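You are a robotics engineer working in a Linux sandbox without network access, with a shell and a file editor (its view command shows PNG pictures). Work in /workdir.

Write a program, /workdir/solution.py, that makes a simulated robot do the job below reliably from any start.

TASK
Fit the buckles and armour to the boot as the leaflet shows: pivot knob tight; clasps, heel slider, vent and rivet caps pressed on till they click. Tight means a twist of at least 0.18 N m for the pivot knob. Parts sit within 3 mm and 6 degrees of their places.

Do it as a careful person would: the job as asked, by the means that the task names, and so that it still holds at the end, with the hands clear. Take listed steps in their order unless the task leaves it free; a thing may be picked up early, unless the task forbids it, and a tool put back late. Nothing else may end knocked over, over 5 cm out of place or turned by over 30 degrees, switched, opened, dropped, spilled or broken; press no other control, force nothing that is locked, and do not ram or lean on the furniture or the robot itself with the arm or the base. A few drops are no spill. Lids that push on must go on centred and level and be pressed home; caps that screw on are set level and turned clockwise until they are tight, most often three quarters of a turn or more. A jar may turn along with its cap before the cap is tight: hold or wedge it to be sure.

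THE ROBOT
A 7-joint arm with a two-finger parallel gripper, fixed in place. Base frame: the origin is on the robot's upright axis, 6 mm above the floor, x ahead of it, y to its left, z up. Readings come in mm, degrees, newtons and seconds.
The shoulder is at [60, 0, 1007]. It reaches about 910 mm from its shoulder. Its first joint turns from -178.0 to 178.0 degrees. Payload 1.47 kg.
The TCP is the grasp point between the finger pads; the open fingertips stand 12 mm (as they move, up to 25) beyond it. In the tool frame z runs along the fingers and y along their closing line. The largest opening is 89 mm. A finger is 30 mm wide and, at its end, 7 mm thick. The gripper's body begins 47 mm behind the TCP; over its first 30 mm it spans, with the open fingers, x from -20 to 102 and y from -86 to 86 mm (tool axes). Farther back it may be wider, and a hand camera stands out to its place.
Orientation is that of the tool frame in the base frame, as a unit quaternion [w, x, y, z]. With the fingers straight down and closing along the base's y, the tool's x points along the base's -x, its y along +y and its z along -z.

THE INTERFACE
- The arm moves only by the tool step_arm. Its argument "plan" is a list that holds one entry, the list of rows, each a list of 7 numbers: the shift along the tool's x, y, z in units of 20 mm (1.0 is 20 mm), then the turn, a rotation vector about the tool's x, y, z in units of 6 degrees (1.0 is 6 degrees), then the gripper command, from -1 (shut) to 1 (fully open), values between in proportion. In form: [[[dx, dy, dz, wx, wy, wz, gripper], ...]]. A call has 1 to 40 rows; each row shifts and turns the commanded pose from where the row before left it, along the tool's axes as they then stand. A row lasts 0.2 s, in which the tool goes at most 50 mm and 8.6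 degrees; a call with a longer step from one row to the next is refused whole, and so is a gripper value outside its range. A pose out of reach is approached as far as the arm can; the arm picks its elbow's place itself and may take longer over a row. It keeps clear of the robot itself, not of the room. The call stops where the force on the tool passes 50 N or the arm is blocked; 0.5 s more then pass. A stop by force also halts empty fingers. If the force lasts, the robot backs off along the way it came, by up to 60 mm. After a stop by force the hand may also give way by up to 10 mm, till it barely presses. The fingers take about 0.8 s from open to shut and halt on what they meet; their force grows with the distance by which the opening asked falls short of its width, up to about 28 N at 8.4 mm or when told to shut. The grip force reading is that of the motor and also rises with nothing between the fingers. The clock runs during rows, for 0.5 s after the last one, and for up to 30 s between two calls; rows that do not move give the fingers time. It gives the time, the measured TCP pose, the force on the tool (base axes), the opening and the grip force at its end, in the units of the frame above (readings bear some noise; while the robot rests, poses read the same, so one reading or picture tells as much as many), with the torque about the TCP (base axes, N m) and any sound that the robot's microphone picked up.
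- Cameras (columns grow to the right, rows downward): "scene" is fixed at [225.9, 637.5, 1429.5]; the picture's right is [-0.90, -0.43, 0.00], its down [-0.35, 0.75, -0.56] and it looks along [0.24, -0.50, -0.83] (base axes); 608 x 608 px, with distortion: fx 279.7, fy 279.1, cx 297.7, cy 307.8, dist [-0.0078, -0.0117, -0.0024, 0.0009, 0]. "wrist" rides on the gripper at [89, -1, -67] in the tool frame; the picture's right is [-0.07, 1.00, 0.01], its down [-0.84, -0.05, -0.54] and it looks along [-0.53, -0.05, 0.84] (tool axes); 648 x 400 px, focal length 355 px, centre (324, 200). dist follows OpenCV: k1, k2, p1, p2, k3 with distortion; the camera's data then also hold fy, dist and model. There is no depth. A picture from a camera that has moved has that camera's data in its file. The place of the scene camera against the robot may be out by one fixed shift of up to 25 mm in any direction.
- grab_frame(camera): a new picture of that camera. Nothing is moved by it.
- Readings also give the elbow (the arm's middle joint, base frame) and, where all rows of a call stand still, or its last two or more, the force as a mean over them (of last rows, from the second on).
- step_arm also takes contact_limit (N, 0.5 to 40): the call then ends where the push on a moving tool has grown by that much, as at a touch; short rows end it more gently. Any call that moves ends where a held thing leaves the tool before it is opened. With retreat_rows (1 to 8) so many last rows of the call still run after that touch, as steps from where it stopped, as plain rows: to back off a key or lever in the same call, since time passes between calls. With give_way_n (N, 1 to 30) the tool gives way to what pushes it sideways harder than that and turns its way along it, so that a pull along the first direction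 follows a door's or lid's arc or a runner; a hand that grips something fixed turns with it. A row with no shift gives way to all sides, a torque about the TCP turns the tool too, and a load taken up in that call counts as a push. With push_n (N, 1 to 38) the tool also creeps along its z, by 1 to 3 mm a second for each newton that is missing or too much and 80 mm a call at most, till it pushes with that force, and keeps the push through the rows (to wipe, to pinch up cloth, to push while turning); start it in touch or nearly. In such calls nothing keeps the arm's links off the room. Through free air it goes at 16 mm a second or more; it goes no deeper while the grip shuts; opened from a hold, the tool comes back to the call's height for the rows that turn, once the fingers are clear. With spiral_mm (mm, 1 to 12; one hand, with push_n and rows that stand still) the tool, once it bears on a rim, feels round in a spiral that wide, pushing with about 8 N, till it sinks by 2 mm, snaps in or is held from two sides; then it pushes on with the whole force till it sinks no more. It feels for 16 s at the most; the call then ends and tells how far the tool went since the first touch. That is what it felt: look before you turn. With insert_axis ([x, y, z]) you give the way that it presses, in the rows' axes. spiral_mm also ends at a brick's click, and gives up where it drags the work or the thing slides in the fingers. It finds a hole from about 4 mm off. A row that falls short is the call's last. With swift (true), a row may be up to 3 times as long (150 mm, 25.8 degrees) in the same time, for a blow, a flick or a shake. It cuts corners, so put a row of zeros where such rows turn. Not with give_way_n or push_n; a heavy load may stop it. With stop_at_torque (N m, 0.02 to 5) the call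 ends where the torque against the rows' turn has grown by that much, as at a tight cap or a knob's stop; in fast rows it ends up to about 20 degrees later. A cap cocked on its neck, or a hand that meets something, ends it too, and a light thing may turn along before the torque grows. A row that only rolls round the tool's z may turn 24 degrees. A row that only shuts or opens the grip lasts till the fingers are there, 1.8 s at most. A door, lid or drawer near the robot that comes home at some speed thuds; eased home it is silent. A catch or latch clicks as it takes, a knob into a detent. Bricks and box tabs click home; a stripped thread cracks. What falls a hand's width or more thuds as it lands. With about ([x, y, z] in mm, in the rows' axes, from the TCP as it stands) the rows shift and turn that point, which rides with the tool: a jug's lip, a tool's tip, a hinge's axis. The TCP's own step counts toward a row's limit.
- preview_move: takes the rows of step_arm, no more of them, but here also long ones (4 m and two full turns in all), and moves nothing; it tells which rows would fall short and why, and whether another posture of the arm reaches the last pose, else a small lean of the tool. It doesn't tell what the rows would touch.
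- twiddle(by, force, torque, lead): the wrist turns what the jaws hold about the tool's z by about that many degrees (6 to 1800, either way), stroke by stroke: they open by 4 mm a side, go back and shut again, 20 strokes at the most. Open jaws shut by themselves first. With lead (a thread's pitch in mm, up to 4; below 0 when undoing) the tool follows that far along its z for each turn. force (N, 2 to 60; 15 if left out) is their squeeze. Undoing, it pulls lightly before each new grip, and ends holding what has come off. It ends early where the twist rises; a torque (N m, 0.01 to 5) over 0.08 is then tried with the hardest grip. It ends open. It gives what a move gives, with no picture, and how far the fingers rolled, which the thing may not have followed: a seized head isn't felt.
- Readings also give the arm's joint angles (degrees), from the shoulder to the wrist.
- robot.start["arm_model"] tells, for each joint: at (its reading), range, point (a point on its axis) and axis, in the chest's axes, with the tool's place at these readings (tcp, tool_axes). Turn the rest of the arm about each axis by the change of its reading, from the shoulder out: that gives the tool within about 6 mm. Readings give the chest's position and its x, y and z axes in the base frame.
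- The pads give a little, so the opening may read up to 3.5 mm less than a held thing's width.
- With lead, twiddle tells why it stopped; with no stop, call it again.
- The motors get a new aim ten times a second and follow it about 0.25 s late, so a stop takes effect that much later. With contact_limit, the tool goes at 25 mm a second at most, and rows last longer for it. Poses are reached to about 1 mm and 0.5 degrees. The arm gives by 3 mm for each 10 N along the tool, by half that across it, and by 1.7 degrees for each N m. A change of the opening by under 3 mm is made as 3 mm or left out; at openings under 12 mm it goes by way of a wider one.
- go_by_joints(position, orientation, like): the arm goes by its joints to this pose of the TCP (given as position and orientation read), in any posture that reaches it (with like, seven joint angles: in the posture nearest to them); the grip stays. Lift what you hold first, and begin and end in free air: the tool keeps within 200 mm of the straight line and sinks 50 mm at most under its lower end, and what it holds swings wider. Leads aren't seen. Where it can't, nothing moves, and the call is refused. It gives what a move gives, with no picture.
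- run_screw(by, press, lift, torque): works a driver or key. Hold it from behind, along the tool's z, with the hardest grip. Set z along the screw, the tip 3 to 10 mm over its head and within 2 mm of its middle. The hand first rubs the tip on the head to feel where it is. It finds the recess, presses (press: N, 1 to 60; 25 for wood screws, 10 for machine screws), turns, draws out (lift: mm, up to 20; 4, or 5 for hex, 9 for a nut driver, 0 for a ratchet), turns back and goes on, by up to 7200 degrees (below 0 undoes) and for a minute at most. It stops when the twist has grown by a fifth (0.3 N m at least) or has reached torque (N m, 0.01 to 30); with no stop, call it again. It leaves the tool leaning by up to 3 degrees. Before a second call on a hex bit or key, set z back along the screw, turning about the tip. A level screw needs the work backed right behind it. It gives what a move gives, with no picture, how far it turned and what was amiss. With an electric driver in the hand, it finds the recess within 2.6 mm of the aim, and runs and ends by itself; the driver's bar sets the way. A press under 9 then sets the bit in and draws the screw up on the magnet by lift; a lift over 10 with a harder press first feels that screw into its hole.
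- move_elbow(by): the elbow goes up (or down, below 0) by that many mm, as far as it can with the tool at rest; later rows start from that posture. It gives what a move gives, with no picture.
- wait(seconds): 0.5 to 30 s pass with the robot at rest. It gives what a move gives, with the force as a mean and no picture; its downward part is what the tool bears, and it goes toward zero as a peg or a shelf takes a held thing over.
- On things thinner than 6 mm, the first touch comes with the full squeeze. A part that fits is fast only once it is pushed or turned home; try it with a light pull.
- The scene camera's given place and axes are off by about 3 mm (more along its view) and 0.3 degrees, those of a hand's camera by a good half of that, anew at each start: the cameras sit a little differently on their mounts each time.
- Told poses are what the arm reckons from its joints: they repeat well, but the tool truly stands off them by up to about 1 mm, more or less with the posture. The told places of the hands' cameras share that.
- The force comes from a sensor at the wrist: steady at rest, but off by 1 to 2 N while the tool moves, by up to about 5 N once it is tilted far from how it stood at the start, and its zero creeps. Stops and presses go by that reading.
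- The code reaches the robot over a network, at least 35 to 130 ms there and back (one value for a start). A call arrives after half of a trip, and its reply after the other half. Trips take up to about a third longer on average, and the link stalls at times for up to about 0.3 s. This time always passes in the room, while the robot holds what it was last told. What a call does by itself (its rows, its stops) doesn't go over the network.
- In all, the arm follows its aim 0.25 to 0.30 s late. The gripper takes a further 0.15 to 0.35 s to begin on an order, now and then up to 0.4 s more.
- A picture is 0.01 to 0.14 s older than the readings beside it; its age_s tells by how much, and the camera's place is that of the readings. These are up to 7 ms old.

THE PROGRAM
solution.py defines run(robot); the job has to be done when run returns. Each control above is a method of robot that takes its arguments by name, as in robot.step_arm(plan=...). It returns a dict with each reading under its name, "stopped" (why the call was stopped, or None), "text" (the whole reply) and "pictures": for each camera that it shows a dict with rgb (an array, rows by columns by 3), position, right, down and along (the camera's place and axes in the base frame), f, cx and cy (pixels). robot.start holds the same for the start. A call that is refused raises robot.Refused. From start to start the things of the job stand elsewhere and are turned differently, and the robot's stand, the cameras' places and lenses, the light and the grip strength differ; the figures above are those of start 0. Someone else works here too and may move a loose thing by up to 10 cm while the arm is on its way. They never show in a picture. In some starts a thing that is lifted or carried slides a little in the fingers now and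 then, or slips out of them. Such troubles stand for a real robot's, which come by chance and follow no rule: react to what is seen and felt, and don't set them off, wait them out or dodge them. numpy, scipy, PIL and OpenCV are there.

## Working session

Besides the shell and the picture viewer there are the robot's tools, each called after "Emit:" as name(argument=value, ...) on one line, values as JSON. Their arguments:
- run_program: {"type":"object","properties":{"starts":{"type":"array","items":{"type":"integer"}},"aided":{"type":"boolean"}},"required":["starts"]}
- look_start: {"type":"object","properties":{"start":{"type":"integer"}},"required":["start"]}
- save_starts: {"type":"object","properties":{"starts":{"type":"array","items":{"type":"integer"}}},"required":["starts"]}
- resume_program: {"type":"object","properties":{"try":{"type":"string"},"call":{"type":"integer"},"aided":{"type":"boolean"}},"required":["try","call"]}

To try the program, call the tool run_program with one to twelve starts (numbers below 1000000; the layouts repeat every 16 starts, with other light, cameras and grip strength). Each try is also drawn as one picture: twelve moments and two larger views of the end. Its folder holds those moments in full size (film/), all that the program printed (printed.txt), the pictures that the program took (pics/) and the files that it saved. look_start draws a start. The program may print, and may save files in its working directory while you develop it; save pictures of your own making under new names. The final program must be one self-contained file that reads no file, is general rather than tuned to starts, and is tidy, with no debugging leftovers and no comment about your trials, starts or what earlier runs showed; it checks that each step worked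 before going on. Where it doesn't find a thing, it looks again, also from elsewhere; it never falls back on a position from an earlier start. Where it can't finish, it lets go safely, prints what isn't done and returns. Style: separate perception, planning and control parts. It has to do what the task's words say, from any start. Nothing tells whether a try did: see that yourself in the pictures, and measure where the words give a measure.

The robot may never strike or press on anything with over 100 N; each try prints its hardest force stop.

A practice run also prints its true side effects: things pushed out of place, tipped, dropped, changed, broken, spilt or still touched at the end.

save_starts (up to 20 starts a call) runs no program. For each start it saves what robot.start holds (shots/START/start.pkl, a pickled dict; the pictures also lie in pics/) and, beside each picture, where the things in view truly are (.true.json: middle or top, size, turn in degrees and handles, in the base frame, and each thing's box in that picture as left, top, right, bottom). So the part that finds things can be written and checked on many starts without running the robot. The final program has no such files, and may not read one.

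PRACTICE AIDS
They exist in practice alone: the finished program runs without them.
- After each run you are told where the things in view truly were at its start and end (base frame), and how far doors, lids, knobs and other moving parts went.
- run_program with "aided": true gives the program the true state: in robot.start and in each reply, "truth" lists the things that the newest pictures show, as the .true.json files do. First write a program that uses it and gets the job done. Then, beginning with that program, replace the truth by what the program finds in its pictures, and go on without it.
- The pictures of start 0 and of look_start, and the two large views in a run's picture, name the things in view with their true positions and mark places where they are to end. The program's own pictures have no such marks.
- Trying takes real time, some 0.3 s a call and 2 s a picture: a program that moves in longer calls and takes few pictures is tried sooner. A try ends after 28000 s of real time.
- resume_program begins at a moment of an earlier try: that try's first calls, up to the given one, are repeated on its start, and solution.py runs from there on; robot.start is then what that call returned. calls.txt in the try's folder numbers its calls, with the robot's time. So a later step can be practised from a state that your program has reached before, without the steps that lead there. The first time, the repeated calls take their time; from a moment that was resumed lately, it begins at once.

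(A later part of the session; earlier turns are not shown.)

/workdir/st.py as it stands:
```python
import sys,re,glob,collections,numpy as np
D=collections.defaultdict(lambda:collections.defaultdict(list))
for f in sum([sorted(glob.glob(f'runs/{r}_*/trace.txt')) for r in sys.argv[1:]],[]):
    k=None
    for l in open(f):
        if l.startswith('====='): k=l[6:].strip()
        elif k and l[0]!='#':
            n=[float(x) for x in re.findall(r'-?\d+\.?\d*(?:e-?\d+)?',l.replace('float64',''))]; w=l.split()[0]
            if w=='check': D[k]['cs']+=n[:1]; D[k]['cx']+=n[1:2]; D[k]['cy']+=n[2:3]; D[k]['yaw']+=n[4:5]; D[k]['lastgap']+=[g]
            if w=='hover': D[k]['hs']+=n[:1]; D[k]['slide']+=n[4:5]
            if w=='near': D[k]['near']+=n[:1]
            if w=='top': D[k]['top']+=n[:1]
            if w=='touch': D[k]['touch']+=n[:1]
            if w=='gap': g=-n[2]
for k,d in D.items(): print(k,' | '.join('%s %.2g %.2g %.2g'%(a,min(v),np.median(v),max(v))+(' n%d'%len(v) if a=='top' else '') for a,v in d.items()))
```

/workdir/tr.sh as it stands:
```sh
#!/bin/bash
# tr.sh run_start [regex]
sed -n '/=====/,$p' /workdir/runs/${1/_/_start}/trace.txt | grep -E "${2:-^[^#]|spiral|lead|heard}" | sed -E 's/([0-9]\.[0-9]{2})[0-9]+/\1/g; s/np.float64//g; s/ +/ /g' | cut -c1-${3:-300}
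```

```bash
cd /workdir && python3 st.py 020; ./tr.sh 020_7 . 230 | sed -n '/===== buckle clasp/,+45p' | head -50
```

```text
ratchet strap near 0.65 0.78 0.9 | touch -0.19 0.82 1.9 | hs 0.22 0.68 0.88 | slide -1.2 0.6 5.4 | cs 0.35 0.49 0.68 | cx -0.69 -0.09 0.54 | cy -0.68 0.12 0.72 | yaw -0.64 -0.038 0.35 | lastgap -0.78 0.13 1.5
buckle frame near 0.54 0.73 0.88 | touch 0.15 0.88 1.8 | hs 0.53 0.62 0.67 | slide -1.5 0.12 1.9 | cs 0.59 0.71 0.81 | cx -0.53 -0.07 0.55 | cy -0.12 0.15 0.64 | yaw -1.3 -0.11 0.49 | lastgap -0.84 0.38 1.9
buckle clasp near 0.011 0.54 0.64 | touch -0.061 0.75 1.8 | hs 0.47 0.5 0.56 | slide -0.78 -0.069 2.6 | cs 0.62 0.66 0.72 | cx -0.89 -0.64 -0.03 | cy -0.01 0.095 0.65 | yaw -0.44 -0.076 0.39 | lastgap -0.29 0.22 0.64
ankle pad near 0.44 0.68 0.88 | touch 0.076 0.86 1.7 | hs 0.47 0.66 0.72 | slide -0.78 0.47 0.57 | cs 0.32 0.54 0.67 | cx 0.18 0.54 3.1 | cy -0.11 0.21 0.8 | yaw 0 0 0 | lastgap -0.24 0.3 0.66
ankle guard near 0.69 0.84 0.9 | touch 0.029 0.7 1.7 | hs 0.72 0.8 0.87 | slide -0.81 -0.13 0.054 | cs 0.52 0.64 0.74 | cx -0.56 -0.37 0.45 | cy -0 0.38 0.75 | yaw -0.77 -0.21 0.42 | lastgap 0.26 0.46 0.71
pivot knob near 0.8 0.82 0.86 | touch 0.38 0.85 1.9 | hs 0.75 0.78 0.87 | slide -1.1 -0.56 -0.32 | cs 0.83 0.86 0.87 | cx -1.1 -0.8 -0.39 | cy -0.02 0.11 0.23 | yaw 0 0 0 | lastgap 4.9 5.6 6.5
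air vent near 0.69 0.74 0.78 | touch 0.22 0.9 1.6 | hs 0.63 0.7 0.79 | slide -0.19 0.068 0.95 | cs 0.71 0.76 0.79 | cx -0.5 -0.36 -0.1 | cy -0.09 0.065 0.42 | yaw -0.5 -0.18 0.025 | lastgap 0.05 0.16 0.38
heel slider near 0.56 0.66 0.76 | touch 0.22 0.95 1.6 | hs 0.54 0.68 0.74 | slide -0.25 0.47 1.4 | cs 0.46 0.55 0.65 | cx -1.4 -0.61 -0.12 | cy -0.17 0.17 0.34 | yaw -0.82 -0.35 0.33 | lastgap -0.59 0.37 0.66
toe slider near 0.76 0.8 0.84 | touch 0.26 1.1 1.7 | hs 0.69 0.78 0.86 | slide -0.81 -0.18 0.46 | cs 0.48 0.59 0.62 | cx -0.32 -0.12 0.27 | cy -0.29 0.045 0.55 | yaw -0.72 -0.19 0.24 | lastgap -0.35 0.035 0.46
rivet cap near 0.7 0.84 0.88 | touch 0.22 0.85 1.8 | hs 0.28 0.47 0.69 | slide -1.2 -0.39 5.5 | cs 0.75 0.8 0.84 | cx -1.2 -0.86 -0.51 | cy -0.18 0.045 0.24 | yaw 0 0 0 | lastgap -1.2 -0.82 0.54 | top 2.1 2.1 2.1 n1
===== buckle clasp
#209 go/follow 1 [414.5, 485.1, 949.5] F [-0.3, 0.4, -0.4] w 33.6 0.0 [52, 26, 2, 84, -1, 69, 8] 
#210 go/follow 5 [350.6, 319.0, 955.7] F [-0.2, 0.5, -0.9] w 33.6 0.0 [47, -12, 0, 134, 0, 50, -1] 
#211 pic 47
move Grasp(yaw=(285.0), along=(0.0), width=(54.73), spare=16.0, tilt=52, lean=(0.0), doubt=(9.2))
#212 set_opening/follow 1 [350.6, 319.0, 955.7] F [-0.1, 0.5, -0.5] w 70.4 0.1 [47, -12, 0, 134, 0, 50, -1] 
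#213 go/follow 12 [327.1, 341.0, 955.6] F [0.2, 0.5, -0.8] w 70.4 0.1 [24, -23, 40, 150, -60, 33, 108] 
#214 approach/travel 0 [326.6, 341.5, 955.0] F [-0.1, 0.4, -0.7] w 70.4 0.1 [9, -31, 54, 152, -47, 25, 99] 
#215 go/follow 7 [327.6, 341.3, 801.0] F [-0.4, 0.5, -0.9] w 70.4 0.0 [11, 18, 58, 147, -102, 58, 147] 
#216 pic 48
near 0.46 True [ 0.86 -0.01 0. ] 1.0
#217 go/follow 1 [343.7, 341.8, 788.8] F [-0.5, 0.4, -0.6] w 70.4 0.0 [11, 21, 54, 146, -107, 58, 148] 
#218 go/follow 6 {'contact_limit': 4.0} [363.3, 344.3, 775.4] F [-0.5, 0.5, -1.0] w 70.4 0.1 [12, 26, 51, 143, -112, 60, 148] 
#219 feel/follow 10 {'contact_limit': 2.5} [363.8, 344.3, 771.8] F [-0.1, 0.5, -0.3] w 70.4 0.1 [12, 27, 51, 143, -112, 60, 148] stopped in row 6: touch
touch True 1.59
#220 go/follow 1 [362.5, 344.5, 780.9] F [-0.4, 0.2, -0.8] w 70.4 0.1 [11, 24, 52, 144, -111, 59, 147] 
#221 set_opening/follow 1 [362.9, 344.6, 780.9] F [-0.3, 0.6, -1.0] w 53.6 27.0 [11, 25, 52, 144, -111, 59, 147] 
grip -1.13 27.0
#222 go/follow 7 [326.3, 340.2, 955.3] F [0.0, 0.5, -1.2] w 53.6 28.2 [19, -26, 45, 151, -57, 30, 106] 
#223 go/follow 2 [256.4, 310.7, 954.3] F [-0.3, 0.6, -1.2] w 53.6 27.7 [37, -39, 41, 161, -43, 35, 100] 
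#224 put_down/travel 0 [256.5, 311.0, 954.9] F [0.0, 0.7, -0.8] w 53.6 27.7 [38, -38, 40, 161, -44, 36, 101] 
#225 go/follow 7 [276.7, 313.6, 792.8] F [-0.5, 0.3, -1.3] w 53.6 28.0 [34, 7, 41, 155, -98, 51, 154] 
#226 feel/follow 6 {'contact_limit': 3.0} [292.0, 315.9, 785.0] F [-0.3, 0.3, -1.1] w 53.6 27.8 [33, 10, 39, 153, -102, 52, 155] 
#227 feel/follow 8 {'contact_limit': 3.0} [292.3, 315.2, 780.7] F [0.2, 0.8, -0.6] w 53.6 27.6 [33, 11, 39, 153, -103, 53, 156] stopped in row 7: touch
#228 set_opening/follow 1 [292.3, 315.3, 780.7] F [0.2, 0.3, -0.9] w 62.4 0.1 [33, 11, 39, 153, -103, 53, 156] 
#229 go/follow 7 [256.4, 310.7, 955.2] F [-0.5, 0.6, -0.9] w 62.4 0.2 [48, -34, 30, 160, -52, 41, 106] 
#230 go/follow 13 [281.7, 287.8, 955.1] F [-0.1, 0.3, -0.5] w 62.4 0.1 [74, -28, -20, 146, -12, 53, 9] 
#231 look_at/travel 0 [282.4, 287.4, 954.9] F [-0.3, 0.6, -0.7] w 62.4 0.0 [17, -31, 32, 146, 21, 55, -17] 
#232 pic 49
#233 set_opening/follow 1 [282.4, 287.3, 955.1] F [-0.6, 0.5, -0.5] w 35.1 0.1 [18, -31, 32, 146, 20, 55, -17] 
#234 go/follow 21 [300.0, 316.6, 954.8] F [-0.4, 0.4, -0.6] w 35.1 0.0 [-16, -30, 61, 131, 28, 67, 126] 
#235 approach/travel 0 [299.5, 316.2, 954.7] F [-0.5, 0.4, -1.0] w 35.1 0.1 [32, -14, 19, 133, 5, 60, 145] 
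#236 go/follow 6 [299.5, 316.4, 817.5] F [0.1, 0.7, -0.5] w 35.1 0.0 [31, 1, 22, 143, -1, 35, 150] 
#237 pic 50
near 0.55 True [0.02 0.74 0. ] 1.0
#238 go/follow 1 [299.4, 317.0, 798.4] F [-0.5, 0.5, -0.9] w 35.1 0.1 [31, 5, 21, 144, -3, 32, 152] 
#239 go/follow 6 {'contact_limit': 4.0} [300.0, 317.0, 775.6] F [-0.2, 0.4, -0.3] w 35.1 0.0 [32, 9, 20, 144, -6, 28, 154] 
#240 feel/follow 8 {'contact_limit': 2.5} [299.8, 317.0, 773.2] F [0.0, 0.8, -0.4] w 35.1 0.2 [32, 9, 20, 144, -7, 27, 155] stopped in row 4: touch
touch True 1.77
#241 go/follow 1 [299.1, 317.0, 780.5] F [-0.1, 0.6, -0.4] w 35.1 0.1 [32, 8, 21, 144, -6, 29, 154] 
#242 set_opening/follow 1 [299.1, 317.4, 780.7] F [-0.2, 0.8, -0.7] w 17.6 28.1 [32, 8, 21, 144, -6, 29, 154] 
grip 0.13 28.1
#243 go/follow 7 [299.8, 317.1, 954.9] F [-0.3, 0.6, -1.1] w 17.6 27.9 [31, -14, 21, 133, 6, 60, 145] 
#244 go/follow 20 [318.6, 547.6, 958.2] F [-0.3, 0.3, -1.0] w 17.6 28.3 [41, 31, 32, 82, -17, 72, 28] 
#245 line_up/travel 0 [317.1, 547.2, 960.2] F [0.0, 0.3, -0.6] w 17.6 28.1 [65, 27, 0, 82, 0, 71, 19] 
#246 go/follow 1 [317.2, 547.2, 959.7] F [-0.2, 0.5, -0.8] w 17.6 27.8 [65, 27, 0, 82, 0, 71, 19] 
===== buckle clasp
#255 go/follow 1 [334.6, 564.4, 967.2] F [-0.3, 0.5, -0.6] w 25.6 0.0 [63, 30, 1, 76, -1, 72, 18] 
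#256 go/follow 6 [199.8, 445.3, 955.1] F [0.3, 0.6, -0.9] w 25.6 0.1 [65, -10, 8, 135, 2, 39, -2] 
#257 pic 53
```

```bash
cd /workdir && ./tr.sh 020_7 . 260 | sed -n '/===== pivot knob/,/===== air/p' | tail -32; for s in 5 6 7 8 9 10; do ./tr.sh 020_$s '^top|TROUBLE|^move' 140; done
```

```text
#397 feel/follow 9 {'contact_limit': 2.5} [707.3, 156.1, 772.0] F [0.2, 0.7, -0.6] w 45.6 0.0 [12, 52, 3, 72, -2, 56, 0] stopped in row 6: touch
touch True 1.58
#398 go/follow 1 [707.2, 156.1, 777.1] F [0.4, 0.6, -1.0] w 45.6 0.0 [12, 52, 2, 72, -2, 57, 0] 
#399 set_opening/follow 1 [707.3, 156.0, 777.2] F [0.4, 0.8, -0.9] w 27.6 28.0 [12, 52, 2, 72, -2, 57, 0] 
grip -0.26 28.0
#400 go/follow 7 [707.3, 156.8, 954.2] F [0.3, 0.5, -1.3] w 27.6 28.1 [12, 44, 3, 56, -2, 81, 0] 
#401 go/follow 9 [461.3, 369.2, 962.6] F [0.5, 0.6, -0.9] w 27.6 27.7 [28, 15, 16, 99, -4, 66, -1] 
#402 line_up/travel 0 [461.6, 369.3, 963.9] F [0.3, 0.8, -1.1] w 27.6 27.9 [43, 15, -1, 99, 0, 66, -4] 
#403 go/follow 1 [461.6, 369.3, 963.7] F [0.3, 0.6, -0.9] w 27.6 28.0 [43, 15, -1, 99, 0, 66, -4] 
#404 pic 75
hover 0.75 [ 0.38 -0. 30.15] -0.48 T [ 1.1 0.5 -1.2] tilt 0
pins [[-0.0, 0.1], [0.1, 0.1], [-0.1, 0.3]]
#405 go/follow 2 [479.3, 387.6, 953.1] F [0.3, 0.7, -1.3] w 27.6 27.5 [43, 20, 0, 93, 0, 67, -4] 
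#406 feel/follow 37 {'contact_limit': 6.0} [478.7, 387.8, 928.5] F [-0.3, 0.8, -0.5] w 27.6 28.4 [43, 21, 0, 96, 0, 63, -4] stopped in row 29: touch
gap [ 0.05 -0.05 -6.78]
#407 set_on/push 8 {'push_n': 4.0} [479.1, 388.4, 928.2] F [-0.5, 1.6, 3.0] w 27.6 27.8 [59, 22, -19, 96, 8, 63, 141] 
gap [ 0.76 -0.18 -6.48]
#408 set_opening/follow 1 [479.2, 388.4, 928.2] F [0.4, 0.8, -0.7] w 35.6 0.1 [59, 22, -19, 96, 8, 63, 141] 
#409 go/follow 20 {'contact_limit': 12.0} [479.4, 387.3, 921.2] F [0.3, 0.7, -0.8] w 35.6 0.1 [40, 22, 3, 96, -2, 62, 1] 
#410 tighten/twist 0 {'by': 720, 'force': 20, 'torque': 0.26, 'lead': 1.0} [479.0, 388.0, 919.7] F [-0.1, 0.5, -0.9] w 41.6 0.0 [32, 23, 14, 96, -6, 63, 4] fingers rolled: 720.0 | strokes: 6
screw 720.0 False 4.0
#411 go/follow 1 {'contact_limit': 12.0} [478.3, 388.7, 922.7] F [0.3, 0.4, -0.1] w 41.6 0.1 [31, 22, 14, 96, -6, 62, 4] 
#412 tighten/twist 0 {'by': 720, 'force': 20, 'torque': 0.26, 'lead': 1.0} [478.7, 388.2, 921.4] F [0.0, 1.0, -0.9] w 41.6 0.0 [29, 22, 17, 97, -8, 62, 5] fingers rolled: 720.0 | strokes: 6
screw 720.0 False 2.0
#413 go/follow 1 {'contact_limit': 12.0} [479.1, 388.0, 920.6] F [0.3, 0.9, -0.7] w 41.6 0.0 [28, 22, 17, 96, -7, 62, 4] 
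#414 tighten/twist 0 {'by': 720, 'force': 20, 'torque': 0.26, 'lead': 1.0} [479.4, 388.3, 920.2] F [0.5, 0.7, -0.8] w 41.6 0.0 [31, 22, 14, 96, -6, 63, 28] fingers rolled: 597.0 | strokes: 6 | stopped: the twist at the wrist rose to the torque asked for
screw 597.0 True 0.34
#415 go/follow 2 [478.3, 388.3, 969.9] F [0.2, 0.5, -0.8] w 41.6 0.1 [31, 20, 15, 91, -5, 70, 28] 
#416 pic 76
check 0.85 [-1.05 0.15 0.01] 0.0 T [ 0.1 0.2 -2.1] tilt 0
#417 go/follow 1 [478.5, 388.1, 969.8] F [0.3, 0.9, -0.6] w 41.6 0.1 [31, 20, 14, 91, -5, 70, 27] 
===== air vent
move Grasp(yaw=(0.0), along=0.0, width=(25.63), spare=16.0, tilt=12, lean=(0.0), doubt=(1.20))
move Grasp(yaw=(180.0), along=0.0, width=(25.63), spare=16.0, tilt=-12, lean=(0.0), doubt=(1.20))
move Grasp(yaw=(0.0), along=0.0, width=(17.29), spare=16.0, tilt=52, lean=(0.0), doubt=(5.2))
move Grasp(yaw=(0.0), along=0.0, width=(17.29), spare=16.0, tilt=45, lean=(0.0), doubt=(4.5))
move Grasp(yaw=(0.0), along=(-15.44), width=(17.29), spare=16.0, tilt=45, lean=(0.0), doubt=(6.04))
move Grasp(yaw=(-30.0), along=0.0, width=(72.65), spare=16.0, tilt=-30, lean=(0.0), doubt=(10.53))
move Grasp(yaw=(0.0), along=0.0, width=(30.88), spare=16.0, tilt=38, lean=(0.0), doubt=(3.80))
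move Grasp(yaw=30, along=0.0, width=(15.85), spare=16.0, tilt=45, lean=(0.0), doubt=(4.5))
top 2.14
move Grasp(yaw=(90.0), along=(0.0), width=(57.91), spare=16.0, tilt=0, lean=(0.0), doubt=(1.0))
move Grasp(yaw=(-30.0), along=(-15.02), width=(30.98), spare=16.0, tilt=58, lean=(0.0), doubt=(13.30))
move Grasp(yaw=(180.0), along=(-15.02), width=(16.83), spare=16.0, tilt=-30, lean=(0.0), doubt=(4.50))
move Grasp(yaw=(15.0), along=(-11.42), width=(32.32), spare=16.0, tilt=52, lean=(0.0), doubt=(9.34))
move Grasp(yaw=(0.0), along=0.0, width=(30.05), spare=16.0, tilt=52, lean=(0.0), doubt=(5.2))
TROUBLE it slipped out of the fingers
move Grasp(yaw=(180.0), along=0.0, width=(30.05), spare=16.0, tilt=-22, lean=(0.0), doubt=(2.2))
TROUBLE it slipped out of the fingers
move Grasp(yaw=15, along=0.0, width=(15.43), spare=16.0, tilt=22, lean=(0.0), doubt=(2.2))
move Grasp(yaw=(180.0), along=0.0, width=(25.88), spare=16.0, tilt=-12, lean=(0.0), doubt=(1.20))
move Grasp(yaw=(285.0), along=(0.0), width=(54.73), spare=16.0, tilt=52, lean=(0.0), doubt=(9.2))
move Grasp(yaw=(180.0), along=(-15.59), width=(17.46), spare=16.0, tilt=-22, lean=(0.0), doubt=(3.75))
move Grasp(yaw=15, along=0.0, width=(27.86), spare=16.0, tilt=12, lean=(0.0), doubt=(1.20))
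move Grasp(yaw=(90.0), along=(0.0), width=(74.85), spare=16.0, tilt=0, lean=(0.0), doubt=(1.0))
move Grasp(yaw=135, along=0.0, width=(16.01), spare=16.0, tilt=45, lean=(0.0), doubt=(4.5))
move Grasp(yaw=(0.0), along=0.0, width=(18.09), spare=16.0, tilt=58, lean=(0.0), doubt=(5.80))
move Grasp(yaw=(195.0), along=(16.15), width=(24.09), spare=16.0, tilt=45, lean=(0.0), doubt=(9.11))
move Grasp(yaw=315, along=0.0, width=(51.27), spare=16.0, tilt=-30, lean=(0.0), doubt=(3.0))
move Grasp(yaw=(270.0), along=(0.0), width=(49.55), spare=16.0, tilt=-30, lean=(0.0), doubt=(4.0))
move Grasp(yaw=(0.0), along=(16.57), width=(23.80), spare=16.0, tilt=0, lean=(0.0), doubt=(1.65))
move Grasp(yaw=(0.0), along=0.0, width=(16.06), spare=16.0, tilt=38, lean=(0.0), doubt=(3.80))
TROUBLE it is no longer where it was
move Grasp(yaw=300, along=0.0, width=(45.51), spare=16.0, tilt=-22, lean=(0.0), doubt=(2.2))
move Grasp(yaw=(15.0), along=0.0, width=(31.09), spare=16.0, tilt=58, lean=(0.0), doubt=(8.8))
move Grasp(yaw=(0.0), along=0.0, width=(28.68), spare=16.0, tilt=22, lean=(0.0), doubt=(2.2))
move Grasp(yaw=315, along=0.0, width=(14.72), spare=16.0, tilt=12, lean=(0.0), doubt=(1.20))
move Grasp(yaw=300, along=0.0, width=(14.72), spare=16.0, tilt=12, lean=(0.0), doubt=(1.20))
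move Grasp(yaw=(180.0), along=0.0, width=(24.84), spare=16.0, tilt=12, lean=(0.0), doubt=(1.20))
move Grasp(yaw=(90.0), along=(0.0), width=(49.89), spare=16.0, tilt=22, lean=(0.0), doubt=(3.2))
move Grasp(yaw=(180.0), along=0.0, width=(16.76), spare=16.0, tilt=22, lean=(15.09), doubt=(7.2))
TROUBLE the fingers missed it
move Grasp(yaw=(180.0), along=0.0, width=(16.76), spare=16.0, tilt=52, lean=(0.0), doubt=(5.2))
move Grasp(yaw=30, along=0.0, width=(47.49), spare=16.0, tilt=52, lean=(0.0), doubt=(5.2))
TROUBLE the fingers missed it
move Grasp(yaw=(180.0), along=(11.37), width=(25.94), spare=16.0, tilt=38, lean=(0.0), doubt=(4.93))
move Grasp(yaw=(210.0), along=(-13.77), width=(46.11), spare=8.0, tilt=52, lean=(0.0), doubt=(12.57))
move Grasp(yaw=270, along=0.0, width=(15.36), spare=16.0, tilt=22, lean=(0.0), doubt=(2.2))
```

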